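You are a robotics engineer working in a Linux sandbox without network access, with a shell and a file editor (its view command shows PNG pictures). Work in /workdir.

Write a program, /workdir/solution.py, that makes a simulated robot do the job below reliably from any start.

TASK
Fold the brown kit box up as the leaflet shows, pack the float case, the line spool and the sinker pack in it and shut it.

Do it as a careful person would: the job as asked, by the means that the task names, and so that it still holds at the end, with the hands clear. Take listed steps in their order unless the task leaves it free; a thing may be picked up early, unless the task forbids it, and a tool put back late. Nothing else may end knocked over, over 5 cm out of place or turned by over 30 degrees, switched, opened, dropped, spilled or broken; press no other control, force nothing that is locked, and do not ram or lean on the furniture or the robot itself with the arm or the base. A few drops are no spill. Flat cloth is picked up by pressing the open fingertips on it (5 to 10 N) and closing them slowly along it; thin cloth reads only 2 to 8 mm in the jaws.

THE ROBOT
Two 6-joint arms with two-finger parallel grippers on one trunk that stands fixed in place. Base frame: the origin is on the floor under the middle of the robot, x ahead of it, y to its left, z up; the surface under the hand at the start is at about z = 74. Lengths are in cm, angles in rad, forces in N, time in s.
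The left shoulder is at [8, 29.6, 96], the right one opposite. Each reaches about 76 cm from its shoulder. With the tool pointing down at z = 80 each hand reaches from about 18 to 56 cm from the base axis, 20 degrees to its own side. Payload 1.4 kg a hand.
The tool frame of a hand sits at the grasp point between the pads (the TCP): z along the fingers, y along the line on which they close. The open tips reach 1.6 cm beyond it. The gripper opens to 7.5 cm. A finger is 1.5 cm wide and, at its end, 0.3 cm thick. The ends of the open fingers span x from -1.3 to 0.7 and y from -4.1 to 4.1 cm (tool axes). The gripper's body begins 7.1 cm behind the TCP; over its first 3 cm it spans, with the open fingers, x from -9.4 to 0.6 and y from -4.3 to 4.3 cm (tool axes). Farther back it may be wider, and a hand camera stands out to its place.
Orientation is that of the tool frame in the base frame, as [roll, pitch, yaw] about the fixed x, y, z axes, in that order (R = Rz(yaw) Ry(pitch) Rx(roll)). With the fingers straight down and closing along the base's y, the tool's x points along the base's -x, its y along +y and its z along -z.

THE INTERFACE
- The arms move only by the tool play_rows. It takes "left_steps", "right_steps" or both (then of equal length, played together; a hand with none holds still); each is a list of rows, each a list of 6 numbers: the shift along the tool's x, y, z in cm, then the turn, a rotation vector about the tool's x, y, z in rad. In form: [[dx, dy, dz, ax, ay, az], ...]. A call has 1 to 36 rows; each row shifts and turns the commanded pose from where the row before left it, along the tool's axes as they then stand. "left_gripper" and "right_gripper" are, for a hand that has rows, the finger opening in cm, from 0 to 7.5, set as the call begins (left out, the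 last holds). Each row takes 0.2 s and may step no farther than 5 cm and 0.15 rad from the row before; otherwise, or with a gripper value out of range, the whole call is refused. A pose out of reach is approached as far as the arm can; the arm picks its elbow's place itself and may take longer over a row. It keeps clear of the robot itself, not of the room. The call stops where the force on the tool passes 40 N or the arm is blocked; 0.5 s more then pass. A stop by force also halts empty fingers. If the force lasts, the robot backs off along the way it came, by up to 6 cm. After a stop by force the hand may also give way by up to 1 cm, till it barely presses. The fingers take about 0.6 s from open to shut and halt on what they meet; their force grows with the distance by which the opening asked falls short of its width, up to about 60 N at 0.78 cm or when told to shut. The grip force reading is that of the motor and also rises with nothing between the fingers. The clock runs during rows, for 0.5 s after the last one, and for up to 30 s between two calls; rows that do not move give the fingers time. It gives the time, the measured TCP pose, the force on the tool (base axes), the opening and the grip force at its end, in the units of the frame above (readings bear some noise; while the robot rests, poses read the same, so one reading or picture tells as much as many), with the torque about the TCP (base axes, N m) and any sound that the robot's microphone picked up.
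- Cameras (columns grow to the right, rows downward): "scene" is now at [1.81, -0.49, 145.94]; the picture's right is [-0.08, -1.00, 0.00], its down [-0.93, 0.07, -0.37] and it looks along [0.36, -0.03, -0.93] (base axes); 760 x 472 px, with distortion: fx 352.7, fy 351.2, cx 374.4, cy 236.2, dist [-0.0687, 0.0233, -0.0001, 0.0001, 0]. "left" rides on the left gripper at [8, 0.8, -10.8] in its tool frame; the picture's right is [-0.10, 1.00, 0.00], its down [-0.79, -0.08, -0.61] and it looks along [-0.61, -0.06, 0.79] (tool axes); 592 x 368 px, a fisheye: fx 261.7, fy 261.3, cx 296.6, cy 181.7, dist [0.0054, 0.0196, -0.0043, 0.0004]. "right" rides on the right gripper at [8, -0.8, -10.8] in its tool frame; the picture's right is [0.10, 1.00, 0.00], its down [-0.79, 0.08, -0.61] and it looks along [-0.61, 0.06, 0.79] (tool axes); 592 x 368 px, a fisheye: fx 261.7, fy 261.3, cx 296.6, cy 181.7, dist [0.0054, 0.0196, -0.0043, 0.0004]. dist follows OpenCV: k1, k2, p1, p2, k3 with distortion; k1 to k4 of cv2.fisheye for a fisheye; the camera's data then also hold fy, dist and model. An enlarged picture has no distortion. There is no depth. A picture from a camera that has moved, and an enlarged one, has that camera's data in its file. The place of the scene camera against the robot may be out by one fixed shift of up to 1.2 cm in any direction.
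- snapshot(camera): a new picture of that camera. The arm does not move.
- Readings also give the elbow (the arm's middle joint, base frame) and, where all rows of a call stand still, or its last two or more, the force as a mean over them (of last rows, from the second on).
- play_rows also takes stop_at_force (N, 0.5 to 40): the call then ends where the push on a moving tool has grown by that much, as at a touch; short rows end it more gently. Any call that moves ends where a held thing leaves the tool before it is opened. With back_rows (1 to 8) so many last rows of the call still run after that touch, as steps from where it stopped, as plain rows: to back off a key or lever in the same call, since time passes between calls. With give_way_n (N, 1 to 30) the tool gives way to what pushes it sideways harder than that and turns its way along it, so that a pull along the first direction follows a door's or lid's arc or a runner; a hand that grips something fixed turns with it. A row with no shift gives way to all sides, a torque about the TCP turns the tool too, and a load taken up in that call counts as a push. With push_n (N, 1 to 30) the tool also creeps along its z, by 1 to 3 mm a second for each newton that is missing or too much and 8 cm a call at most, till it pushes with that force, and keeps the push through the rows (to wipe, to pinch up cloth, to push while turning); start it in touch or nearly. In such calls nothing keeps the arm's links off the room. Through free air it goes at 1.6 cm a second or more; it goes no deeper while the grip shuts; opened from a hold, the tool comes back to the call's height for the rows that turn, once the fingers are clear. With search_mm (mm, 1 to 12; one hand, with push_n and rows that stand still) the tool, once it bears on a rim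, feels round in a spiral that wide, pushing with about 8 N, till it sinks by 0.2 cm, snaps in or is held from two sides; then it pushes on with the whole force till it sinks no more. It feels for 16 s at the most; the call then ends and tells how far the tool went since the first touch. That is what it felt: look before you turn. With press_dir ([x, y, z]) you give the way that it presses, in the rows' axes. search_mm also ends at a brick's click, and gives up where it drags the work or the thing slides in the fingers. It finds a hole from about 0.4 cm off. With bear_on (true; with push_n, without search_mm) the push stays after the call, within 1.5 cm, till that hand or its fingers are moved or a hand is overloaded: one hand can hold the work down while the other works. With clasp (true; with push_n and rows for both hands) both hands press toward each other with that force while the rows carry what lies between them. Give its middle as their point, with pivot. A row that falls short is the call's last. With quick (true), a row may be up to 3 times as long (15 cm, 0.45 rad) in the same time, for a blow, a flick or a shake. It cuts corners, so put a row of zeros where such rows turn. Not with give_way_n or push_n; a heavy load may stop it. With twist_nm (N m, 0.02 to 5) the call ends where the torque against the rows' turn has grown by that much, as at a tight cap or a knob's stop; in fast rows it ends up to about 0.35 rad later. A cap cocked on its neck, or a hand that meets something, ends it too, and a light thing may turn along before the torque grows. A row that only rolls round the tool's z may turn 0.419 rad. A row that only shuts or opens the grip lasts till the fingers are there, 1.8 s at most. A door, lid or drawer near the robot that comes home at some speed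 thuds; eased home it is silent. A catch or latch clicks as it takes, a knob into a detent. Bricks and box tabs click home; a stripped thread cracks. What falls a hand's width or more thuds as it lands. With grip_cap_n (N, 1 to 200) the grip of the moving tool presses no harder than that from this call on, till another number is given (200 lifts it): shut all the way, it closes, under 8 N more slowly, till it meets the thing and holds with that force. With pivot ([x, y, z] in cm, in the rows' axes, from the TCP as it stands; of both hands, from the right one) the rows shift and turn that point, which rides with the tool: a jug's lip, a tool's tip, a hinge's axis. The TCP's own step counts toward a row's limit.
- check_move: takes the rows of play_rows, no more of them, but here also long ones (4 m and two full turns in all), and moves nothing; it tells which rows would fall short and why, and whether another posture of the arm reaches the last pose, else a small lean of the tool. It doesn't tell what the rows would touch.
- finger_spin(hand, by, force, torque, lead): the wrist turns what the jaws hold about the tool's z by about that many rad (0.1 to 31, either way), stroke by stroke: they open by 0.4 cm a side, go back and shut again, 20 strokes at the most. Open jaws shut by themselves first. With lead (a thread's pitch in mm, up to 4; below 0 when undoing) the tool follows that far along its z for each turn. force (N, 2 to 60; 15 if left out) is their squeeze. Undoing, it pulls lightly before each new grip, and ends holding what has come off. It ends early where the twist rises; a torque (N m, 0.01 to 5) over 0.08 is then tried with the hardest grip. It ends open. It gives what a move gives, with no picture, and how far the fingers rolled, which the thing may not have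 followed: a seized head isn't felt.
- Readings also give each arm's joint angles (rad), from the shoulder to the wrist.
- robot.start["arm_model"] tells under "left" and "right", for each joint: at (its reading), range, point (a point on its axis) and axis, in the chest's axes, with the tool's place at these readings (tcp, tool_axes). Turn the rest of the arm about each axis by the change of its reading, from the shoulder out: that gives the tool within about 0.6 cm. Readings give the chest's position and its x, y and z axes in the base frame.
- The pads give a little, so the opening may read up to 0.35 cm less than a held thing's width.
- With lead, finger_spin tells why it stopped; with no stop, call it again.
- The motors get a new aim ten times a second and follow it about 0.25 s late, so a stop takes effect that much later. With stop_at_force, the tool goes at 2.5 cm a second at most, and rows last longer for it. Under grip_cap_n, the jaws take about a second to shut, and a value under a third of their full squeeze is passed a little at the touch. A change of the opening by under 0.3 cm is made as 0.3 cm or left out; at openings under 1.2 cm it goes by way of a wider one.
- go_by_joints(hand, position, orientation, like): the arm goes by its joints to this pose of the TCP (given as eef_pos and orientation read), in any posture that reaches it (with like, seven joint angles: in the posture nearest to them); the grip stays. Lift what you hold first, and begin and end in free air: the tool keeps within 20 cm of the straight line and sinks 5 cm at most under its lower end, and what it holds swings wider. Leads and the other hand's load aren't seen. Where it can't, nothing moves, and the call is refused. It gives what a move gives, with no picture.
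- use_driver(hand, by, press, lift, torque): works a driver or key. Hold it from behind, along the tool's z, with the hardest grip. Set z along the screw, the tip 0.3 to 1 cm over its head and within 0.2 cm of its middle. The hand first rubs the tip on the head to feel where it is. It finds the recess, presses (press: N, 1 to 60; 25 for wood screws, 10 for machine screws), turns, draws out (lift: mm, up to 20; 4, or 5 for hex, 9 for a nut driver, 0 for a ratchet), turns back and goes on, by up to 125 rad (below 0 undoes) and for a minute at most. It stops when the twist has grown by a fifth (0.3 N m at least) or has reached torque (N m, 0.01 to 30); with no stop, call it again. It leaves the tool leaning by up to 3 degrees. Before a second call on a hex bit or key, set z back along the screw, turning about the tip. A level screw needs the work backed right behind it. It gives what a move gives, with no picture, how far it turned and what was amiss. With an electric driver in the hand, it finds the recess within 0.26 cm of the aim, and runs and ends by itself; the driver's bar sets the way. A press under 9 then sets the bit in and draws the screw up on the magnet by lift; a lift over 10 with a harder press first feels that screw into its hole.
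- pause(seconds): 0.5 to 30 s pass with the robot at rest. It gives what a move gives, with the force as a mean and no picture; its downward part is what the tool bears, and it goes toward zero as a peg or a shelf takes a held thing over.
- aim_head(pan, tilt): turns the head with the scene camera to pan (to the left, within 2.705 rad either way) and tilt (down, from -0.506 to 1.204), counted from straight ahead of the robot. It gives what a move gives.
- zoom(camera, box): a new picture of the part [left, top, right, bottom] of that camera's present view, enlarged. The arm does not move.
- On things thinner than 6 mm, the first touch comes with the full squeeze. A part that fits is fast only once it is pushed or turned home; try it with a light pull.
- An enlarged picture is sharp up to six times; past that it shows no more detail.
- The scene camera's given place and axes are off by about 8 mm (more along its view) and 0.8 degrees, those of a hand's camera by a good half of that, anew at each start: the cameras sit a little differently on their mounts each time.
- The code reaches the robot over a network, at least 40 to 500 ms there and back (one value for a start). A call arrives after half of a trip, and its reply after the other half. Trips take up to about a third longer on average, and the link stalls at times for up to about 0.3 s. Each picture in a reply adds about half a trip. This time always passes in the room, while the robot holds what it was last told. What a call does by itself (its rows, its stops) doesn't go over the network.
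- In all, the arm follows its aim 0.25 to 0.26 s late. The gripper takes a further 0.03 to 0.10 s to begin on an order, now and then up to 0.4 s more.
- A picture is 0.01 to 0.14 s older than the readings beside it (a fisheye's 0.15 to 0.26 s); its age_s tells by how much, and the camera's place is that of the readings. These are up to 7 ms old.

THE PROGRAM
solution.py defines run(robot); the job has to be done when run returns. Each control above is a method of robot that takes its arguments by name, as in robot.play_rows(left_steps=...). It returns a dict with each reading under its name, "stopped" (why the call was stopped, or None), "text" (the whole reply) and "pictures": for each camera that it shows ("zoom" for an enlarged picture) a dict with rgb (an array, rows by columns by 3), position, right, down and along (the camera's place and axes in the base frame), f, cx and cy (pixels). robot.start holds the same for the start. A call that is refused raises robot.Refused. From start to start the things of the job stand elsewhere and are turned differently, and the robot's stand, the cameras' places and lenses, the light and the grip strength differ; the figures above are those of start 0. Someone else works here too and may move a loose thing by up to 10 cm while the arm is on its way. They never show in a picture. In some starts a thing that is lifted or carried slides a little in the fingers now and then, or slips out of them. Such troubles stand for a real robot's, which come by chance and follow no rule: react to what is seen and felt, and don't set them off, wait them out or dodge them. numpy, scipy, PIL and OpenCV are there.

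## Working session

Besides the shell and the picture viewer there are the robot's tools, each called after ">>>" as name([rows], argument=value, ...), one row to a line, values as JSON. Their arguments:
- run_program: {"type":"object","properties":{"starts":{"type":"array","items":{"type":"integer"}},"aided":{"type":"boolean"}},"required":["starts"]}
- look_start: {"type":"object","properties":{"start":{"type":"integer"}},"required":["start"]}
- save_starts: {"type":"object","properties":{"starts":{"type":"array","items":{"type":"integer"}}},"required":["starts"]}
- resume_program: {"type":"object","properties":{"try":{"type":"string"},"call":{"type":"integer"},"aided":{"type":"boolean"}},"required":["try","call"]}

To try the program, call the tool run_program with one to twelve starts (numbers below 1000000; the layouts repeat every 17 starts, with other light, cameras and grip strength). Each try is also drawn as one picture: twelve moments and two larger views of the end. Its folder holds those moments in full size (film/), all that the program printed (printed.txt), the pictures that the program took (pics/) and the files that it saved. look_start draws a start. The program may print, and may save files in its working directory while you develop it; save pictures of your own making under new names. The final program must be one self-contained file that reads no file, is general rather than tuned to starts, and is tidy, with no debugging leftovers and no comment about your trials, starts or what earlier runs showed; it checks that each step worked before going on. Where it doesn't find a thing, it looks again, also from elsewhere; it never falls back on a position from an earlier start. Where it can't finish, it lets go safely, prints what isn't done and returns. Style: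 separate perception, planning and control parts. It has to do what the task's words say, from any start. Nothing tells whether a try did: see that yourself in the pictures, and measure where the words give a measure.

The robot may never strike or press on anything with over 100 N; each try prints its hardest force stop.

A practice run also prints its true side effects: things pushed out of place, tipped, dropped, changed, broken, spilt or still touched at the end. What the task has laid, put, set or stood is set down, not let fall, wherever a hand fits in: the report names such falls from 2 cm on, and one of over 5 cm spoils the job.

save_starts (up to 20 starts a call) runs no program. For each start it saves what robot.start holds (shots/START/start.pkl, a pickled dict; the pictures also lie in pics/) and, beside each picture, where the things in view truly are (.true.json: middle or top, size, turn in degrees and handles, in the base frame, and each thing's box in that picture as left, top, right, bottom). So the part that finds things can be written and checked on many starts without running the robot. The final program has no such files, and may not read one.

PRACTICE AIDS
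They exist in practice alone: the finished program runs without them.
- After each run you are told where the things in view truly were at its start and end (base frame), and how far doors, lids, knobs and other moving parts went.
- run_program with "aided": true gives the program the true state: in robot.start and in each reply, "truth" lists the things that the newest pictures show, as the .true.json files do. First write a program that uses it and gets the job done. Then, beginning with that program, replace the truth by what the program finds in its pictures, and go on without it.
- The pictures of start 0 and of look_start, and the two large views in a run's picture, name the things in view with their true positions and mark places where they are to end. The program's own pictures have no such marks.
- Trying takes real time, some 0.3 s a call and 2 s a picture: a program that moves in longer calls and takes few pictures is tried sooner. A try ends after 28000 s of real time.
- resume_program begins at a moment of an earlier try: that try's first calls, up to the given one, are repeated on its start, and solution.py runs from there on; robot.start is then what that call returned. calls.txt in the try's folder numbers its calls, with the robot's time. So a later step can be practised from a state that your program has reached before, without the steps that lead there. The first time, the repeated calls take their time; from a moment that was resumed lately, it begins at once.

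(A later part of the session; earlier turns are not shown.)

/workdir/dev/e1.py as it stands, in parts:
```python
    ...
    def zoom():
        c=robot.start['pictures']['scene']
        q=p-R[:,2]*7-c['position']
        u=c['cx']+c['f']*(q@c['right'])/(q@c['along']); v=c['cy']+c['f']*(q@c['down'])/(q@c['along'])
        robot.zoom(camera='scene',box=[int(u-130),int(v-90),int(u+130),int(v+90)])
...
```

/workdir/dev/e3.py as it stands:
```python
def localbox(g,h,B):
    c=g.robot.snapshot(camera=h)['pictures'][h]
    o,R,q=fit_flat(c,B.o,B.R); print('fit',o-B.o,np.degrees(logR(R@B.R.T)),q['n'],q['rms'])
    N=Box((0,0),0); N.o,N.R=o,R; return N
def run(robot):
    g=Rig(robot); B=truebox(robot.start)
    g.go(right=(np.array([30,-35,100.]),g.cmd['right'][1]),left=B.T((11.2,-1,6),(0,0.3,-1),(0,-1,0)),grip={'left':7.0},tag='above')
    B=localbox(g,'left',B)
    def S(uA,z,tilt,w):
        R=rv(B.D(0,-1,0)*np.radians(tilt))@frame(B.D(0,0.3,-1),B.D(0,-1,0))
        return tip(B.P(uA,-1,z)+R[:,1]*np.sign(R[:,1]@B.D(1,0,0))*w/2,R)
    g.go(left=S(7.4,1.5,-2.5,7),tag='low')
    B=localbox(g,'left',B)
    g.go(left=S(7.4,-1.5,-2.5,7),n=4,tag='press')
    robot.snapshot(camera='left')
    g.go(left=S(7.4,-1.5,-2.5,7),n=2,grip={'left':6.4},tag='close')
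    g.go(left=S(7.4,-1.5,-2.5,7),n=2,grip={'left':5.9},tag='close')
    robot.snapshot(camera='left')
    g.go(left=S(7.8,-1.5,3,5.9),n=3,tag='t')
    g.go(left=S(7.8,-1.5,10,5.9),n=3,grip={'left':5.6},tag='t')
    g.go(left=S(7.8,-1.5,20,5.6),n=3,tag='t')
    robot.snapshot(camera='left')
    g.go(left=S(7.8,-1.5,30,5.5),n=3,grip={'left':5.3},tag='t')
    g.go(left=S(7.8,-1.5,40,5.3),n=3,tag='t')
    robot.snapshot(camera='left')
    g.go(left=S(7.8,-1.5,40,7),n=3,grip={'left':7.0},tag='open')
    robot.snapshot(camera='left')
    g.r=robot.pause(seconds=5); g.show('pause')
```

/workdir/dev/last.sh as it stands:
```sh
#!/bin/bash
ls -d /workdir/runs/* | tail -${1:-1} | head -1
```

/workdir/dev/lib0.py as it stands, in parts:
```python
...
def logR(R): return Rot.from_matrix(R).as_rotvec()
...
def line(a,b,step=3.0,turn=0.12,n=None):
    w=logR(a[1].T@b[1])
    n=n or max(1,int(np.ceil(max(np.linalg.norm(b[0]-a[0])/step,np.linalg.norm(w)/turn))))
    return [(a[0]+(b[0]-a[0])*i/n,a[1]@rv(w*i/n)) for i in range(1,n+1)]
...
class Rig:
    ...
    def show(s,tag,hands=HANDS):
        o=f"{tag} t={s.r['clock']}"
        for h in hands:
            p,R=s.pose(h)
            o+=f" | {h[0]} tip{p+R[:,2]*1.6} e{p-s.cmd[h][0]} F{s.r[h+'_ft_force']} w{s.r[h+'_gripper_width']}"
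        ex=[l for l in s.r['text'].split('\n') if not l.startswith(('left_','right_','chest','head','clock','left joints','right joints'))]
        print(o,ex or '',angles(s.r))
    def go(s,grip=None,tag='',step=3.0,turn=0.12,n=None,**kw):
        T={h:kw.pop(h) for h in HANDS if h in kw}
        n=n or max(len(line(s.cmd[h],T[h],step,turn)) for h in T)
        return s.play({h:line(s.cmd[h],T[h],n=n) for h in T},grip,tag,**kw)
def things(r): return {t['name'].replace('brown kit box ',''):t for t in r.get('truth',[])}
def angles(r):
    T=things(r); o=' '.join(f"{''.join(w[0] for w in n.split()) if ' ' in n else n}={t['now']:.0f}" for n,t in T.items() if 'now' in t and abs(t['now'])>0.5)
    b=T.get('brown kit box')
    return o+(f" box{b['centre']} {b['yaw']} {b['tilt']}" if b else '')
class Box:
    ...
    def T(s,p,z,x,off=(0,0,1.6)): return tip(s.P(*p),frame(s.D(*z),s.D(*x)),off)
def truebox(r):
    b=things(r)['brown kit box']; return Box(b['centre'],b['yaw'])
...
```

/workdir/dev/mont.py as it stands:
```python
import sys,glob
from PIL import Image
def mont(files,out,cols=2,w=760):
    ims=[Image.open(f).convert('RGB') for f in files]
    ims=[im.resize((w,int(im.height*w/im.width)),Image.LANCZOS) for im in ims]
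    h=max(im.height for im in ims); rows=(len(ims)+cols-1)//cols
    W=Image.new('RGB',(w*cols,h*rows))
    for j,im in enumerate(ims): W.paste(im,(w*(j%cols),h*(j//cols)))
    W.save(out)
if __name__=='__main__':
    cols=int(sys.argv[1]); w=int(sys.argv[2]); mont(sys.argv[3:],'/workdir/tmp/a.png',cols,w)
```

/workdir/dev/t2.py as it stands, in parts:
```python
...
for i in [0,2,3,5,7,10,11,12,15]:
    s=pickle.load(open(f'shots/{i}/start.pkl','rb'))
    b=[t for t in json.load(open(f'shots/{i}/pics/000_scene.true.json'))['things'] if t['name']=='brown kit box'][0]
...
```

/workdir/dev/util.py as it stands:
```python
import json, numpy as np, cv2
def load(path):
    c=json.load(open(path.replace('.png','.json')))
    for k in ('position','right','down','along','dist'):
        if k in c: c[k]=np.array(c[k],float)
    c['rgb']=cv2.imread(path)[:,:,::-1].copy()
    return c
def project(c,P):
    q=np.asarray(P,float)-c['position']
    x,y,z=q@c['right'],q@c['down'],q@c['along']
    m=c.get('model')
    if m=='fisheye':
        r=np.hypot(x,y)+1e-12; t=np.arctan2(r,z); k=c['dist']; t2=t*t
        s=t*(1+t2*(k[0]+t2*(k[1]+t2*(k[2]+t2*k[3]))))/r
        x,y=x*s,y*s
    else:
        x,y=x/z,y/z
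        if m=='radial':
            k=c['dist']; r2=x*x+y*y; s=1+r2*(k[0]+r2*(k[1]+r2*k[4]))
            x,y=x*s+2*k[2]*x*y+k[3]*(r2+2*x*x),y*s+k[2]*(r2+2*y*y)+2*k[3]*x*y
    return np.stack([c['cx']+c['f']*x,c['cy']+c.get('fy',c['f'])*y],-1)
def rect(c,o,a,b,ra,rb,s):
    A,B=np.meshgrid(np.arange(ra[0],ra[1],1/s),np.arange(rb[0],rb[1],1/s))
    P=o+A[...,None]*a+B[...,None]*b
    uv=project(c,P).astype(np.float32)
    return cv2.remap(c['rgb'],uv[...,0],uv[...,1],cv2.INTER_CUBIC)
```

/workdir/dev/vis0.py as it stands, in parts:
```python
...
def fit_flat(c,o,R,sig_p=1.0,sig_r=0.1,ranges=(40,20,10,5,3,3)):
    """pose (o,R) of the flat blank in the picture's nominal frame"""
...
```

View /workdir/tmp/a.png

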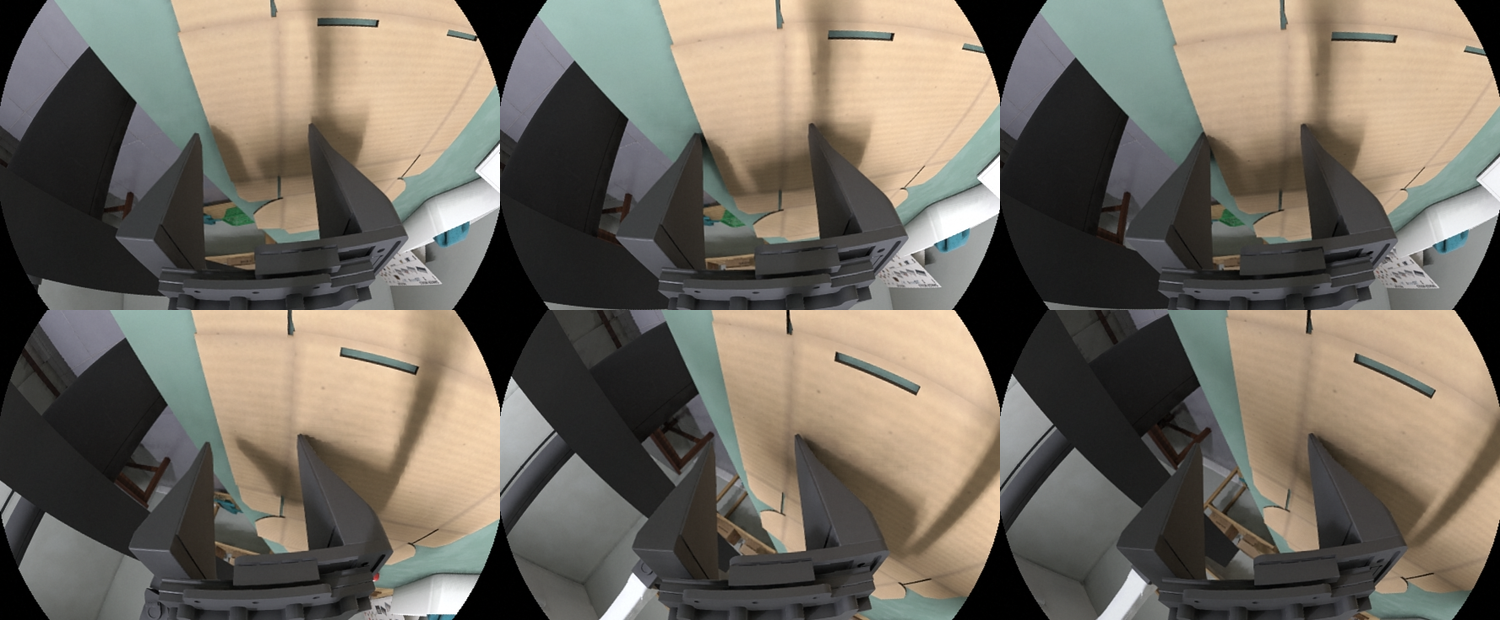

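```bash
cd /workdir; python3 - <<'EOF'
s=open('dev/e3.py').read()
i=s.index("    g.go(left=S(7.4,-1.5,-2.5,7),n=4")
s=s[:i]+'''    g.go(left=S(7.4,-1.5,-2.5,7),n=4,tag='press')
    g.go(left=S(7.4,-1.5,-2.5,6.4),n=6,grip={'left':0},grip_cap_n=4,tag='close')
    for t in (5,12,20,30,40):
        w=g.r['left_gripper_width']
        g.go(left=S(7.4,-1.5,t,w),n=3,tag=f't{t}'); print(g.r['left_finger_force'])
    robot.snapshot(camera='left')
    w=g.r['left_gripper_width']
    g.go(left=S(7.4,-1.5,40,w),n=3,grip={'left':w+0.6},tag='open')
    g.go(left=S(7.4,-1.5,40,7),n=3,grip={'left':7.0},tag='open')
    robot.snapshot(camera='left')
    g.r=robot.pause(seconds=5); g.show('pause')
'''
open('dev/e3.py','w').write(s)
EOF
cat dev/lib0.py dev/vis0.py dev/e3.py > solution.py
```

```text
(no output)
```

>>> run_program(starts=[3], aided=true)

```text
start 3: the program ran to its end; ended at 29 s after 16 calls; force stops 0; side effects: kit box is still touched; picture: runs/006_start3/film.png
truly, at the start (base frame, cm): brown kit box middle [42.4, -0.3, 74.1], turned 169.0 degrees; float case middle [44.1, 27.2, 74.9], turned 6.0 degrees; brown kit box inside top [42.4, -0.4, 74.3], turned 169.0 degrees; line spool middle [57.7, 24.4, 74.8], turned -103.0 degrees; sinker pack middle [47.7, -41.4, 74.9], turned -96.0 degrees; brown kit box right back ear middle [29.3, -8.5, 74.1], turned to 0.0 degrees (shut 90.0, open 0.0); brown kit box back wall middle [40.3, -10.8, 74.1], turned to -0.0 degrees (shut 90.0, open 0.0); brown kit box right lid wing middle [28.2, -19.1, 74.1], turned to 0.0 degrees (shut 90.0, open 0.0); brown kit box right side middle [31.4, 2.0, 74.1], turned to 0.0 degrees (shut 90.0, open 0.0); brown kit box lid middle [38.2, -20.8, 74.1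], turned to 0.0 degrees (shut 90.0, open 0.0); brown kit box left back ear middle [51.3, -13.0, 74.1], turned to 0.0 degrees (shut 90.0, open 0.0); brown kit box left lid wing middle [48.1, -23.1, 74.1], turned to 0.0 degrees (shut 90.0, open 0.0); brown kit box lid flap middle [36.3, -30.3, 74.1], turned to 0.0 degrees (shut 90.0, open 0.0); brown kit box left side middle [53.4, -2.5, 74.1], turned to 0.0 degrees (shut 90.0, open 0.0); brown kit box right front ear middle [33.6, 12.5, 74.1], turned to -0.0 degrees (shut 90.0, open 0.0); brown kit box front wall middle [44.5, 10.2, 74.1], turned to -0.0 degrees (shut 90.0, open 0.0)
truly, at the end (base frame, cm): brown kit box middle [44.5, -2.0, 74.1], turned 167.0 degrees; float case middle [44.1, 27.2, 74.9], turned 6.0 degrees; brown kit box inside top [44.5, -2.2, 74.3], turned 167.0 degrees; sinker pack middle [47.7, -41.4, 74.9], turned -96.0 degrees; brown kit box right side middle [33.6, 0.4, 74.2], turned to 0.2 degrees (shut 90.0, open 0.0); brown kit box right front ear middle [35.9, 10.9, 74.2], turned to 0.1 degrees (shut 90.0, open 0.0); brown kit box right back ear middle [31.3, -10.0, 74.2], turned to 0.2 degrees (shut 90.0, open 0.0); brown kit box front wall middle [46.9, 8.5, 74.2], turned to 0.1 degrees (shut 90.0, open 0.0); brown kit box wall top middle [47.5, 11.3, 74.2], turned to -0.0 degrees (shut 90.0, open 0.0); brown kit box back wall middle [42.2, -12.5, 74.2], turned to 0.0 degrees (shut 90.0, open 0.0); brown kit box inner wall middle [48.1, 14.1, 74.2], turned to -0.0 degrees (shut 90.0, open 0.0); brown kit box left side middle [55.5, -4.4, 74.2], turned to 0.0 degrees (shut 90.0, open 0.0); brown kit box left front ear middle [57.8, 6.0, 74.2], turned to 0.0 degrees (shut 90.0, open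 0.0); brown kit box right lid wing middle [30.0, -20.5, 74.2], turned to 0.0 degrees (shut 90.0, open 0.0); brown kit box left back ear middle [53.1, -14.9, 74.2], turned to 0.0 degrees (shut 90.0, open 0.0); brown kit box lid middle [40.0, -22.4, 74.2], turned to -0.0 degrees (shut 90.0, open 0.0)
truly, parts that move: brown kit box right back ear turns from 90 (shut) to 0 (open) degrees: 0 at the start, 0 to 0.2 on the way, 0.2 at the end; brown kit box back wall turns from 90 (shut) to 0 (open) degrees: -0 at the start, -0 to -0 on the way, 0 at the end; brown kit box right lid wing turns from 90 (shut) to 0 (open) degrees: 0 at the start, 0 to 0 on the way, 0 at the end; brown kit box right side turns from 90 (shut) to 0 (open) degrees: 0 at the start, 0 to 0.2 on the way, 0.2 at the end; brown kit box lid turns from 90 (shut) to 0 (open) degrees: 0 at the start, 0 to 0 on the way, -0 at the end; brown kit box left back ear turns from 90 (shut) to 0 (open) degrees: 0 at the start, 0 to 0 on the way, 0 at the end; brown kit box left lid wing turns from 90 (shut) to 0 (open) degrees: 0 at the start, 0 to 0 on the way, 0 at the end; brown kit box lid flap turns from 90 (shut) to 0 (open) degrees: 0 at the start, 0 to 0 on the way, 0 at the end
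above t=4.0 | l tip[31.47  2.99 80.04] e[-0.12  0.17  0.04] F[-1.1, 0.6, 0.6] w6.99 | r tip[ 30.07 -35.11  98.25] e[ 0.05 -0.09 -0.15] F[-0.1, -0.2, 1.0] w7.5   box[42.4, -0.3, 74.1] 169.0 0
fit [-0.11  0.    0.39] [-0.84  0.63  0.67] 186 0.23080502701868358
low t=5.0 | l tip[31.77  2.58 75.95] e[ 0.01 -0.07  0.13] F[0.6, -0.5, 0.0] w6.99   box[42.4, -0.3, 74.1] 169.0 0
fit [ 0.01  0.41 -0.07] [-0.24 -0.12  0.49] 183 0.2774587136752565
press t=6.5 | l tip[31.81  2.68 74.4 ] e[ 0.09 -0.24  1.69] F[-0.5, 2.3, 13.0] w7.02   box[42.4, -0.3, 74.1] 169.0 0
close t=13.1 | l tip[31.71  2.71 74.35] e[-0.29 -0.16  1.63] F[-3.6, 1.6, 10.5] w5.85   box[42.3, -0.2, 74.1] 169.0 0
t5 t=15.0 | l tip[32.17  2.48 74.72] e[-0.12 -0.34  1.6 ] F[-1.2, 1.0, 9.8] w4.53   box[42.5, -0.3, 74.1] 169.0 0
0.0
t12 t=16.8 | l tip[33.06  2.12 74.78] e[ 0.07 -0.58  1.45] F[-1.0, 2.2, 6.8] w1.65   box[42.2, -0.3, 74.1] 169.0 0
0.1
t20 t=17.9 | l tip[33.75  2.15 74.68] e[-0.63 -0.31  1.53] F[-2.4, 0.9, 5.3] w0.0   box[42.0, -0.3, 74.1] 169.0 0
26.5
t30 t=19.1 | l tip[33.86  2.21 74.74] e[-1.25 -0.12  1.86] F[0.2, -0.8, 3.9] w0.0   box[42.0, -0.3, 74.1] 169.0 0
26.0
t40 t=20.4 | l tip[34.7   1.76 74.86] e[0. 0. 0.] F[0.8, 0.1, 5.7] w0.0 ['left hand out of reach, approached as far as the arm can: row 3 (row 3: joint 4 at its end (1 is at the shoulder); short by 0.2 cm and 0.052 rad)']  box[42.7, -0.8, 74.1] 169.0 0
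26.2
open t=21.7 | l tip[34.73  1.63 74.99] e[0. 0. 0.] F[-1.3, -0.1, 9.6] w0.54 ['left hand out of reach, approached as far as the arm can: row 1 (row 1: joint 4 at its end (1 is at the shoulder); short by 0.5 cm and 0.017 rad)']  box[43.0, -1.0, 74.1] 169.0 0
open t=22.9 | l tip[33.94  1.51 76.82] e[ 1.34 -1.22  1.74] F[4.5, -3.6, 13.7] w6.96   box[44.5, -2.0, 74.1] 167.0 0
pause t=28.6 | l tip[33.87  1.45 76.8 ] e[ 1.28 -1.28  1.72] F[3.9, -2.5, 13.7] w6.96 | r tip[ 30.08 -35.11  98.3 ] e[ 0.06 -0.09 -0.1 ] F[0.0, 0.4, -0.2] w7.5   box[44.5, -2.0, 74.1] 167.0 0
```

```bash
cd /workdir; cat >> dev/lib0.py <<'EOF'
import builtins
_log=open('log.txt','w')
def print(*a,**k):
    builtins.print(*a,file=_log,**k); _log.flush()
EOF
python3 - <<'EOF'
s=open('dev/e3.py').read()
i=s.index("    g.go(left=S(7.4,1.5,-2.5,7)")
s=s[:i]+'''    for name,cap,w1,w2,n,uA in (('a',200,5.9,5.5,3,7.4),('b',200,5.9,5.9,3,7.4),('c',8,6.1,0,3,7.4),('d',6,6.0,0,3,7.4),('e',200,5.6,5.2,2,7.4),('f',12,6.1,0,3,7.4)):
        print('----',name)
        g.go(left=S(uA,2.0,-2.5,7),grip={'left':7.0},grip_cap_n=200,tag='low')
        B=localbox(g,'left',B)
        g.go(left=S(uA,-1.5,-2.5,7),n=4,tag='press')
        g.go(left=S(uA,-1.5,-2.5,7),n=1,grip={'left':w1},tag='close'); print(g.r['left_finger_force'])
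        if cap<200:
            g.go(left=S(uA,-1.5,-2.5,7),n=1,grip={'left':0},grip_cap_n=cap,tag='close'); print(g.r['left_finger_force'])
        w=g.r['left_gripper_width']
        g.go(left=S(uA+(7-w)/2,-1.5,18,w),n=n,turn=1,grip={'left':w2},tag='t18'); print(g.r['left_finger_force'])
        robot.zoom(camera='left',box=[180,100,420,250])
        g.go(left=S(uA+(7-w)/2,-1.5,32,w),n=2,tag='t32'); print(g.r['left_finger_force'])
        g.go(left=S(uA+(7-w)/2,-1.5,32,w),n=2,grip={'left':7},tag='open')
        g.go(left=S(uA+(7-w)/2,4,32,w),n=2,tag='up')
        if things(g.r)['right side']['now']>5: break
    g.r=robot.pause(seconds=5); g.show('pause')
'''
s=s.replace("n=n,turn=1","n=3")
open('dev/e3.py','w').write(s)
EOF
cat dev/lib0.py dev/vis0.py dev/e3.py > solution.py
```

```text
(no output)
```

>>> run_program(starts=[3], aided=true)

```text
start 3: the program ran to its end; ended at 82 s after 60 calls; force stops 0; side effects: none; picture: runs/007_start3/film.png
truly, at the start (base frame, cm): brown kit box middle [42.4, -0.3, 74.1], turned 169.0 degrees; float case middle [44.1, 27.2, 74.9], turned 6.0 degrees; brown kit box inside top [42.4, -0.4, 74.3], turned 169.0 degrees; line spool middle [57.7, 24.4, 74.8], turned -103.0 degrees; sinker pack middle [47.7, -41.4, 74.9], turned -96.0 degrees; brown kit box right back ear middle [29.3, -8.5, 74.1], turned to 0.0 degrees (shut 90.0, open 0.0); brown kit box back wall middle [40.3, -10.8, 74.1], turned to -0.0 degrees (shut 90.0, open 0.0); brown kit box right lid wing middle [28.2, -19.1, 74.1], turned to 0.0 degrees (shut 90.0, open 0.0); brown kit box right side middle [31.4, 2.0, 74.1], turned to 0.0 degrees (shut 90.0, open 0.0); brown kit box lid middle [38.2, -20.8, 74.1], turned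 to 0.0 degrees (shut 90.0, open 0.0); brown kit box left back ear middle [51.3, -13.0, 74.1], turned to 0.0 degrees (shut 90.0, open 0.0); brown kit box left lid wing middle [48.1, -23.1, 74.1], turned to 0.0 degrees (shut 90.0, open 0.0); brown kit box lid flap middle [36.3, -30.3, 74.1], turned to 0.0 degrees (shut 90.0, open 0.0); brown kit box left side middle [53.4, -2.5, 74.1], turned to 0.0 degrees (shut 90.0, open 0.0); brown kit box right front ear middle [33.6, 12.5, 74.1], turned to -0.0 degrees (shut 90.0, open 0.0); brown kit box front wall middle [44.5, 10.2, 74.1], turned to -0.0 degrees (shut 90.0, open 0.0)
truly, at the end (base frame, cm): brown kit box middle [44.0, -0.9, 74.2], turned 170.0 degrees; float case middle [44.1, 27.2, 74.9], turned 6.0 degrees; brown kit box inside top [44.0, -1.0, 74.3], turned 170.0 degrees; line spool middle [57.7, 24.4, 74.8], turned -103.0 degrees; sinker pack middle [47.7, -41.4, 74.9], turned -96.0 degrees; brown kit box right side middle [33.0, 1.0, 74.2], turned to 0.0 degrees (shut 90.0, open 0.0); brown kit box right front ear middle [34.8, 11.6, 74.2], turned to 0.1 degrees (shut 90.0, open 0.0); brown kit box right back ear middle [31.2, -9.5, 74.2], turned to 0.1 degrees (shut 90.0, open 0.0); brown kit box front wall middle [45.8, 9.7, 74.2], turned to 0.0 degrees (shut 90.0, open 0.0); brown kit box wall top middle [46.3, 12.5, 74.2], turned to -0.0 degrees (shut 90.0, open 0.0); brown kit box back wall middle [42.2, -11.5, 74.2], turned to -0.0 degrees (shut 90.0, open 0.0); brown kit box inner wall middle [46.8, 15.3, 74.2], turned to -0.0 degrees (shut 90.0, open 0.0); brown kit box left side middle [55.1, -2.8, 74.2], turned to 0.0 degrees (shut 90.0, open 0.0); brown kit box right lid wing middle [30.4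, -20.1, 74.2], turned to 0.0 degrees (shut 90.0, open 0.0); brown kit box left front ear middle [56.9, 7.8, 74.2], turned to 0.0 degrees (shut 90.0, open 0.0); brown kit box lid middle [40.5, -21.5, 74.1], turned to 0.0 degrees (shut 90.0, open 0.0)
truly, parts that move: brown kit box right back ear turns from 90 (shut) to 0 (open) degrees: 0 at the start, 0 to 0.1 on the way, 0.1 at the end; brown kit box back wall turns from 90 (shut) to 0 (open) degrees: -0 at the start, -0 to -0 on the way, -0 at the end; brown kit box right lid wing turns from 90 (shut) to 0 (open) degrees: 0 at the start, 0 to 0 on the way, 0 at the end; brown kit box right side turns from 90 (shut) to 0 (open) degrees: 0 at the start, 0 to 1 on the way, 0 at the end; brown kit box lid turns from 90 (shut) to 0 (open) degrees: 0 at the start, 0 to 0 on the way, 0 at the end; brown kit box left back ear turns from 90 (shut) to 0 (open) degrees: 0 at the start, 0 to 0 on the way, 0 at the end; brown kit box left lid wing turns from 90 (shut) to 0 (open) degrees: 0 at the start, 0 to 0 on the way, 0 at the end; brown kit box lid flap turns from 90 (shut) to 0 (open) degrees: 0 at the start, 0 to 0 on the way, 0 at the end
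```

```bash
cd /workdir; D=$(dev/last.sh); ls $D; cut -c1-170 $D/log.txt; python3 dev/mont.py 3 500 $(ls $D/pics/*zoom.png | tail -6)
```

```text
calls.txt
film
film.png
log.txt
pics
printed.txt
solution.py
above t=4.0 | l tip[31.47  2.99 80.04] e[-0.12  0.17  0.04] F[-1.1, 0.6, 0.6] w6.99 | r tip[ 30.07 -35.11  98.25] e[ 0.05 -0.09 -0.15] F[-0.1, -0.2, 1.0] w7.5   box[42.4,
fit [-0.11  0.    0.39] [-0.84  0.63  0.67] 186 0.23080502701868358
---- a
low t=5.0 | l tip[31.77  2.59 76.44] e[ 0.01 -0.07  0.13] F[0.6, -0.5, 0.1] w6.99   box[42.4, -0.3, 74.1] 169.0 0
fit [ 0.    0.41 -0.08] [-0.21 -0.09  0.5 ] 186 0.2542488647369615
press t=6.5 | l tip[31.78  2.7  74.39] e[ 0.08 -0.24  1.69] F[-0.4, 2.0, 13.5] w7.02   box[42.4, -0.3, 74.1] 169.0 0
close t=7.3 | l tip[31.67  2.7  74.36] e[-0.03 -0.23  1.66] F[-2.3, 0.7, 11.5] w5.94   box[42.3, -0.2, 74.1] 169.0 0
2.6
t18 t=8.5 | l tip[31.91  2.77 75.44] e[ 0.04 -0.15  1.66] F[-2.3, 2.0, 7.2] w5.43   box[42.4, -0.3, 74.1] 169.0 0
0.1
t32 t=9.6 | l tip[32.14  2.8  76.23] e[-0.03 -0.08  1.8 ] F[-2.3, 2.1, 6.4] w5.43   box[42.4, -0.3, 74.1] 169.0 0
0.0
open t=11.2 | l tip[31.72  2.87 76.82] e[-0.43 -0.01  2.38] F[-0.5, 0.3, 1.4] w6.93   box[42.5, -0.3, 74.1] 169.0 0
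up t=12.2 | l tip[31.98  3.07 79.63] e[-0.22  0.08 -0.31] F[-0.1, -1.0, 0.1] w6.96   box[42.5, -0.3, 74.2] 169.0 0
---- b
low t=14.0 | l tip[31.66  3.04 76.12] e[-0.07  0.04 -0.08] F[1.0, -1.6, -0.3] w6.96   box[42.5, -0.3, 74.2] 169.0 0
fit [ 0.28 -0.16  0.36] [-0.04 -0.51  0.06] 180 0.28604811122651014
press t=15.6 | l tip[31.96  2.62 74.41] e[-0.03 -0.14  1.44] F[-1.2, 3.2, 11.4] w6.96   box[42.5, -0.3, 74.2] 169.0 0
close t=16.5 | l tip[31.78  2.65 74.39] e[-0.2  -0.11  1.42] F[-1.8, 1.7, 10.2] w5.91   box[42.5, -0.3, 74.1] 169.0 0
2.7
t18 t=17.7 | l tip[31.98  2.71 75.5 ] e[-0.17 -0.04  1.46] F[-1.6, 1.9, 7.1] w5.85   box[42.5, -0.3, 74.1] 169.0 0
0.0
t32 t=18.9 | l tip[32.28  2.66 76.36] e[-0.16 -0.06  1.67] F[3.9, -0.7, 5.3] w5.82   box[42.5, -0.3, 74.1] 169.0 0
0.1
open t=20.5 | l tip[32.01  2.82 76.79] e[-0.41  0.1   2.09] F[-0.4, -1.2, 2.1] w6.96   box[42.5, -0.3, 74.1] 169.0 0
up t=21.5 | l tip[32.14  2.75 79.85] e[-0.29 -0.08 -0.35] F[-0.5, 0.3, -1.6] w6.96   box[42.5, -0.3, 74.2] 169.0 0
---- c
low t=23.4 | l tip[31.93  2.83 76.3 ] e[-0.07 -0.01 -0.17] F[0.2, -0.3, -0.4] w6.96   box[42.5, -0.3, 74.2] 169.0 0
fit [-0.09  0.11 -0.15] [0.37 0.46 0.42] 182 0.2662241520833164
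press t=24.9 | l tip[31.99  2.7  74.42] e[ 0.11 -0.09  1.49] F[-1.3, 4.1, 10.8] w6.96   box[42.5, -0.3, 74.2] 169.0 0
close t=25.8 | l tip[31.79  2.78 74.39] e[-0.08 -0.02  1.46] F[-0.5, 1.7, 8.9] w6.09   box[42.4, -0.3, 74.1] 169.0 0
1.8
close t=31.4 | l tip[31.7   2.82 74.34] e[-0.17  0.01  1.42] F[-1.8, 3.6, 10.5] w5.58   box[42.5, -0.3, 74.1] 169.0 0
5.6
t18 t=32.6 | l tip[31.99  2.78 75.37] e[-0.03 -0.02  1.43] F[-1.6, 2.4, 2.9] w4.5   box[42.6, -0.4, 74.1] 169.0 0
0.0
t32 t=33.7 | l tip[32.29  2.59 75.56] e[-0.02 -0.17  1.01] F[-1.8, 1.9, 3.8] w2.94   box[42.4, -0.3, 74.1] 169.0 0
0.0
open t=35.0 | l tip[31.07  2.94 76.65] e[-1.17  0.17  2.05] F[-0.3, 0.2, 5.9] w6.9   box[42.4, -0.3, 74.1] 169.0 0
up t=36.0 | l tip[31.81  2.49 79.85] e[-0.52 -0.32 -0.22] F[-0.3, -0.6, 0.0] w6.96   box[42.5, -0.4, 74.2] 169.0 0
---- d
low t=37.8 | l tip[31.86  2.8  76.23] e[-0.03 -0.05 -0.19] F[0.7, -0.3, 0.8] w6.96   box[42.5, -0.4, 74.2] 169.0 0
fit [ 0.14 -0.2   0.08] [-0.25 -0.3   0.12] 182 0.27671887213921126
press t=39.3 | l tip[31.98  2.54 74.42] e[-0.03 -0.03  1.48] F[-1.6, 3.2, 10.6] w6.96   box[42.5, -0.4, 74.2] 169.0 0
close t=40.2 | l tip[31.8   2.6  74.39] e[-0.2   0.02  1.45] F[-2.3, 2.0, 10.3] w6.0   box[42.4, -0.3, 74.1] 169.0 0
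2.3
close t=45.8 | l tip[31.79  2.56 74.36] e[-0.22 -0.03  1.43] F[-1.4, 2.5, 10.8] w5.22   box[42.8, -0.5, 74.1] 169.0 0
5.0
t18 t=47.8 | l tip[32.29  2.32 75.16] e[ 0.13 -0.25  1.27] F[1.4, -0.5, 5.5] w3.24   box[42.5, -0.4, 74.1] 170.0 0
0.0
t32 t=49.2 | l tip[32.64  2.4  75.22] e[ 0.21 -0.14  0.75] F[1.3, -0.5, 3.5] w1.08   box[42.2, -0.4, 74.1] 170.0 0
0.1
open t=51.2 | l tip[31.23  2.68 76.74] e[-1.12  0.13  2.22] F[-0.4, -0.1, 4.2] w6.99   box[42.6, -0.5, 74.1] 169.0 0
up t=52.1 | l tip[32.11  2.56 79.73] e[-0.3  -0.07 -0.26] F[0.2, -0.3, 0.2] w7.02   box[42.7, -0.6, 74.2] 169.0 0
---- e
low t=53.9 | l tip[31.93  2.65 76.29] e[-0.09  0.01 -0.15] F[0.0, 0.2, 0.1] w7.02   box[42.7, -0.6, 74.2] 169.0 0
fit [ 0.19 -0.1  -0.02] [0.09 0.03 0.36] 187 0.3026734816943774
press t=55.4 | l tip[32.12  2.38 74.43] e[-0.07 -0.02  1.49] F[-1.1, 2.9, 12.0] w7.02   box[42.7, -0.6, 74.2] 169.0 0
close t=56.4 | l tip[31.98  2.39 74.4 ] e[-0.2  -0.02  1.46] F[-2.5, 2.3, 9.2] w5.67   box[42.8, -0.6, 74.1] 169.0 0
2.9
t18 t=57.6 | l tip[32.12  2.35 75.44] e[-0.21 -0.06  1.48] F[0.7, 0.0, 5.3] w5.13  rs=1 box[43.0, -0.7, 74.1] 169.0 0
0.1
t32 t=58.7 | l tip[32.4   2.45 76.2 ] e[-0.21  0.08  1.61] F[0.7, -0.4, 3.7] w5.13  rs=1 box[43.0, -0.7, 74.1] 169.0 0
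0.1
open t=60.3 | l tip[31.8   2.63 76.83] e[-0.77  0.26  2.21] F[-0.2, -0.8, 3.6] w6.93  rs=1 box[43.0, -0.7, 74.1] 169.0 0
up t=61.2 | l tip[32.32  2.42 79.78] e[-0.3  -0.02 -0.32] F[0.8, -0.2, -0.5] w6.96  rs=1 box[43.0, -0.7, 74.2] 169.0 0
---- f
low t=63.0 | l tip[32.06  2.6  76.18] e[-0.12  0.13 -0.25] F[0.0, 0.7, -0.7] w6.96  rs=1 box[43.0, -0.7, 74.2] 169.0 0
fit [ 0.16 -0.15 -0.01] [ 0.15  0.23 -0.19] 188 0.26966802630460934
press t=64.7 | l tip[32.22  2.27 74.42] e[-0.13 -0.03  1.44] F[-1.7, 4.0, 9.6] w6.96  rs=1 box[43.0, -0.7, 74.2] 169.0 0
close t=65.9 | l tip[32.17  2.31 74.4 ] e[-0.17  0.01  1.42] F[-1.6, 1.7, 9.0] w6.09  rs=1 box[42.9, -0.7, 74.1] 169.0 0
1.2
close t=71.5 | l tip[32.01  2.07 74.44] e[-0.33 -0.23  1.46] F[-4.9, 1.6, 13.0] w2.91   box[44.1, -0.9, 74.1] 170.0 0
8.7
t18 t=73.4 | l tip[32.63  1.74 74.74] e[ 0.18 -0.54  1.17] F[0.5, -1.8, 2.3] w0.0   box[43.8, -0.9, 74.1] 171.0 0
0.1
t32 t=74.5 | l tip[32.7   1.93 74.86] e[ 0.11 -0.33  0.97] F[-1.3, 0.6, 3.1] w0.0   box[43.8, -0.9, 74.2] 171.0 0
0.0
open t=75.9 | l tip[30.33  2.35 76.89] e[-2.13  0.09  2.9 ] F[-1.6, 0.5, 7.9] w6.99   box[43.9, -0.9, 74.2] 171.0 0
up t=76.9 | l tip[32.04  2.37 79.07] e[-0.56  0.03 -0.34] F[-1.8, 0.8, -0.1] w7.05   box[44.0, -0.9, 74.2] 170.0 0
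pause t=82.4 | l tip[32.04  2.32 79.11] e[-0.56 -0.02 -0.29] F[0.8, 0.0, 0.1] w7.05 | r tip[ 30.09 -35.07  98.34] e[ 0.07 -0.06 -0.06] F[0.0, 0.3, 0.3] w7.5   box[44.0, -
```

```bash
cd /workdir; cat > dev/t3.py <<'EOF'
import sys,pickle; sys.path.insert(0,'dev')
from util import *
ims=[]
for i in range(17):
    s=pickle.load(open(f'shots/{i}/start.pkl','rb'))
    im=rect(s['pictures']['scene'],np.array([0,0,74.]),np.array([0,-1.,0]),np.array([-1.,0,0]),(-70,80),(-95,0),2.5)
    for x in (20,40,60,80): cv2.line(im,(0,int((95-x)*2.5)),(400,int((95-x)*2.5)),(255,0,0),1)
    for y in (-30,0,30): cv2.line(im,(int((70-y)*2.5),0),(int((70-y)*2.5),400),(255,0,0),1)
    cv2.putText(im,str(i),(5,25),0,0.9,(255,255,0),2); ims.append(im)
ims+= [0*ims[0]]*3
cv2.imwrite('tmp/a.png',np.vstack([np.hstack(ims[k*4:k*4+4]) for k in range(5)])[:,:,::-1])
EOF
python3 dev/t3.py
```

```text
(no output)
```

View /workdir/tmp/a.png

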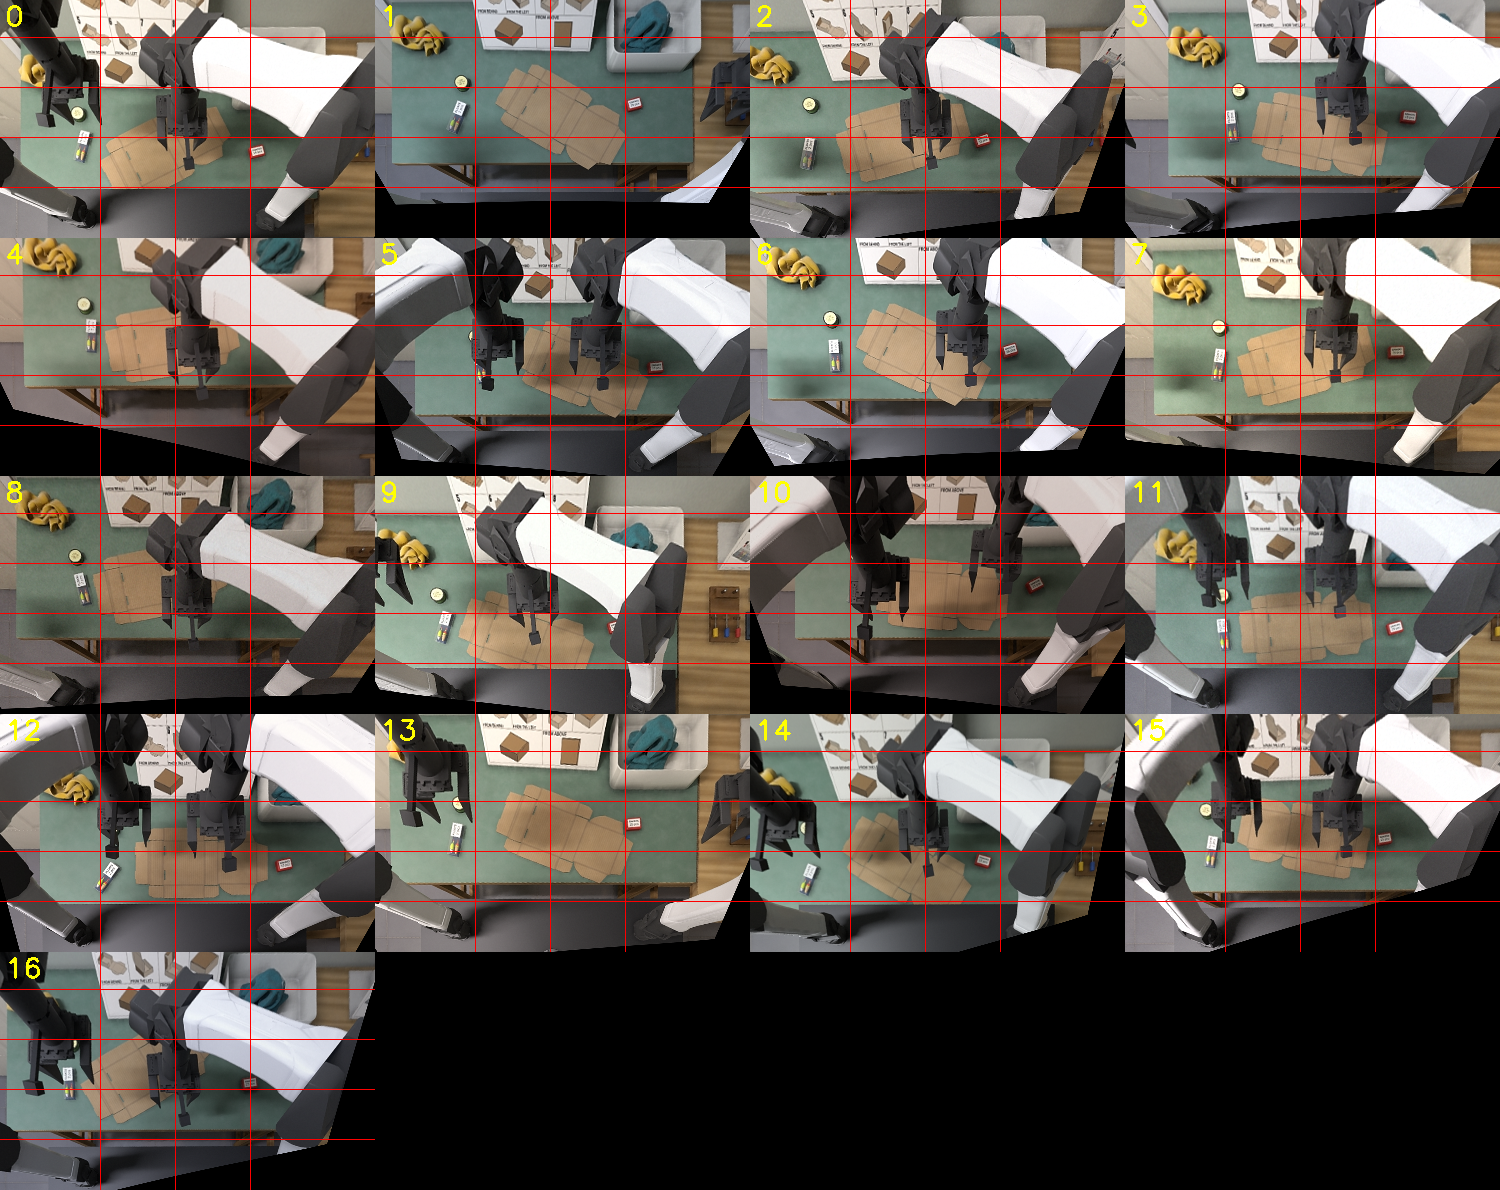

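```bash
cd /workdir; python3 - <<'EOF'
s=open('dev/lib0.py').read()
s=s.replace('''o+=f" | {h[0]} tip{p+R[:,2]*1.6} e{p-s.cmd[h][0]} F{s.r[h+'_ft_force']} w{s.r[h+'_gripper_width']}"''','''o+=f" |{h[0]} {fmt(p+R[:,2]*1.6)} e{fmt(p-s.cmd[h][0])} F{fmt(s.r[h+'_ft_force'],0)} w{s.r[h+'_gripper_width']:.1f}"''')
s=s.replace('''f" box{b['centre']} {b['yaw']} {b['tilt']}"''','''f" B{fmt(b['centre'])}{b['yaw']:.0f}/{b['tilt']:.0f}"''')
s=s.replace("def things(r)","def fmt(v,n=1): return '['+' '.join(f'{x:.{n}f}' for x in v)+']'\ndef things(r)")
s=s.replace("print(o,ex or '',angles(s.r))","print(o,' '.join(e[-90:] for e in ex),angles(s.r))")
open('dev/lib0.py','w').write(s)
EOF
cat > dev/e4.py <<'EOF'
def localbox(g,h,B):
    c=g.robot.snapshot(camera=h)['pictures'][h]
    o,R,q=fit_flat(c,B.o,B.R); print('fit',o-B.o,np.degrees(logR(R@B.R.T)),q['n'])
    N=Box((0,0),0); N.o,N.R=o,R; return N
def run(robot):
    g=Rig(robot); B=truebox(robot.start)
    zl=(0,0.4,-1); xl=(0,-1,0); zr=(0,-0.6,-1); xr=(0,1,0)
    g.go(right=B.T((0,20,5),zr,xr),left=B.T((0,-5,5),zl,xl),grip={'left':0,'right':0},tag='above')
    g.go(right=B.T((0,20,-1),zr,xr),left=B.T((0,-5,-1),zl,xl),step=1.5,tag='press')
    B2=Box((33.5,0),180)
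    g.go(right=B2.T((0,20,-1),zr,xr),left=B2.T((0,-5,-1),zl,xl),step=1,tag='drag')
    g.go(right=B2.T((0,20,4),zr,xr),left=B2.T((0,-5,4),zl,xl),tag='up')
    B=truebox(g.r)
    zr=(0,-0.9,-1); zl=(-0.25,0.7,-1)
    g.go(right=B.T((3,5,3),zr,xr),left=B.T((16,-4,3),zl,xl),tag='above')
    g.go(right=B.T((3,5,-1.5),zr,xr),left=B.T((16,-4,-1.5),zl,xl),step=1.5,tag='down')
    robot.snapshot(camera='left')
    for u,z in ((13,-1.3),(12.8,0),(12.5,1),(15.5,0),(13,-1.3),(12.5,1),(12,2),(14.5,0.5),(12,1.5),(11,2.5),(14,1.5),(11,2.2),(10,3),(14,2),(9,3),(13,2.5),(8,3),(13,3),(7,2.8),(12,3),(6,2.5),(12,3),(5,2),(12,3)):
        g.go(left=B.T((u,-4,z),zl,xl),n=2,tag=f'{u},{z}')
    robot.snapshot(camera='left')
    g.r=robot.pause(seconds=10); g.show('pause')
    g.r=robot.pause(seconds=30); g.show('pause')
EOF
cat dev/lib0.py dev/vis0.py dev/e4.py > solution.py
```

```text
(no output)
```

>>> run_program(starts=[3], aided=true)

```text
start 3: the program ran to its end; ended at 77 s after 34 calls; force stops 3, the hardest at 49 N; side effects: none; picture: runs/008_start3/film.png
truly, at the start (base frame, cm): brown kit box middle [42.4, -0.3, 74.1], turned 169.0 degrees; float case middle [44.1, 27.2, 74.9], turned 6.0 degrees; brown kit box inside top [42.4, -0.4, 74.3], turned 169.0 degrees; line spool middle [57.7, 24.4, 74.8], turned -103.0 degrees; sinker pack middle [47.7, -41.4, 74.9], turned -96.0 degrees; brown kit box right back ear middle [29.3, -8.5, 74.1], turned to 0.0 degrees (shut 90.0, open 0.0); brown kit box back wall middle [40.3, -10.8, 74.1], turned to -0.0 degrees (shut 90.0, open 0.0); brown kit box right lid wing middle [28.2, -19.1, 74.1], turned to 0.0 degrees (shut 90.0, open 0.0); brown kit box right side middle [31.4, 2.0, 74.1],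 turned to 0.0 degrees (shut 90.0, open 0.0); brown kit box lid middle [38.2, -20.8, 74.1], turned to 0.0 degrees (shut 90.0, open 0.0); brown kit box left back ear middle [51.3, -13.0, 74.1], turned to 0.0 degrees (shut 90.0, open 0.0); brown kit box left lid wing middle [48.1, -23.1, 74.1], turned to 0.0 degrees (shut 90.0, open 0.0); brown kit box lid flap middle [36.3, -30.3, 74.1], turned to 0.0 degrees (shut 90.0, open 0.0); brown kit box left side middle [53.4, -2.5, 74.1], turned to 0.0 degrees (shut 90.0, open 0.0); brown kit box right front ear middle [33.6, 12.5, 74.1], turned to -0.0 degrees (shut 90.0, open 0.0); brown kit box front wall middle [44.5, 10.2, 74.1], turned to -0.0 degrees (shut 90.0, open 0.0)
truly, at the end (base frame, cm): brown kit box middle [41.6, 0.7, 74.2], turned 170.0 degrees; float case middle [44.1, 27.2, 74.9], turned 6.0 degrees; brown kit box inside top [41.6, 0.6, 74.3], turned 170.0 degrees; line spool middle [57.7, 24.4, 74.8], turned -103.0 degrees; brown kit box back wall middle [39.8, -9.8, 74.2], turned to -0.0 degrees (shut 90.0, open 0.0); brown kit box right side middle [30.6, 2.6, 74.2], turned to -0.0 degrees (shut 90.0, open 0.0); brown kit box right front ear middle [32.4, 13.2, 74.2], turned to 0.0 degrees (shut 90.0, open 0.0); brown kit box right back ear middle [28.8, -7.9, 74.2], turned to 0.0 degrees (shut 90.0, open 0.0); brown kit box lid middle [38.1, -19.9, 74.2], turned to 0.0 degrees (shut 90.0, open 0.0); brown kit box left back ear middle [50.9, -11.7, 74.2], turned to 0.0 degrees (shut 90.0, open 0.0); brown kit box front wall middle [43.4, 11.3, 74.2], turned to 0.0 degrees (shut 90.0, open 0.0); brown kit box left side middle [52.7, -1.2, 74.2], turned to 0.0 degrees (shut 90.0, open 0.0); brown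 kit box wall top middle [43.9, 14.2, 74.2], turned to 0.0 degrees (shut 90.0, open 0.0); brown kit box right lid wing middle [28.0, -18.5, 74.2], turned to 0.0 degrees (shut 90.0, open 0.0); brown kit box inner wall middle [44.4, 17.0, 74.2], turned to 0.0 degrees (shut 90.0, open 0.0); brown kit box left lid wing middle [48.0, -21.9, 74.2], turned to 0.0 degrees (shut 90.0, open 0.0)
truly, parts that move: brown kit box right back ear turns from 90 (shut) to 0 (open) degrees: 0 at the start, 0 to 0 on the way, 0 at the end; brown kit box back wall turns from 90 (shut) to 0 (open) degrees: -0 at the start, -0 to -0 on the way, -0 at the end; brown kit box right lid wing turns from 90 (shut) to 0 (open) degrees: 0 at the start, 0 to 0 on the way, 0 at the end; brown kit box right side turns from 90 (shut) to 0 (open) degrees: 0 at the start, 0 to 0 on the way, -0 at the end; brown kit box lid turns from 90 (shut) to 0 (open) degrees: 0 at the start, 0 to 0 on the way, 0 at the end; brown kit box left back ear turns from 90 (shut) to 0 (open) degrees: 0 at the start, 0 to 0 on the way, 0 at the end; brown kit box left lid wing turns from 90 (shut) to 0 (open) degrees: 0 at the start, 0 to 0 on the way, 0 at the end; brown kit box lid flap turns from 90 (shut) to 0 (open) degrees: 0 at the start, 0 to 0 on the way, 0 at the end
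```

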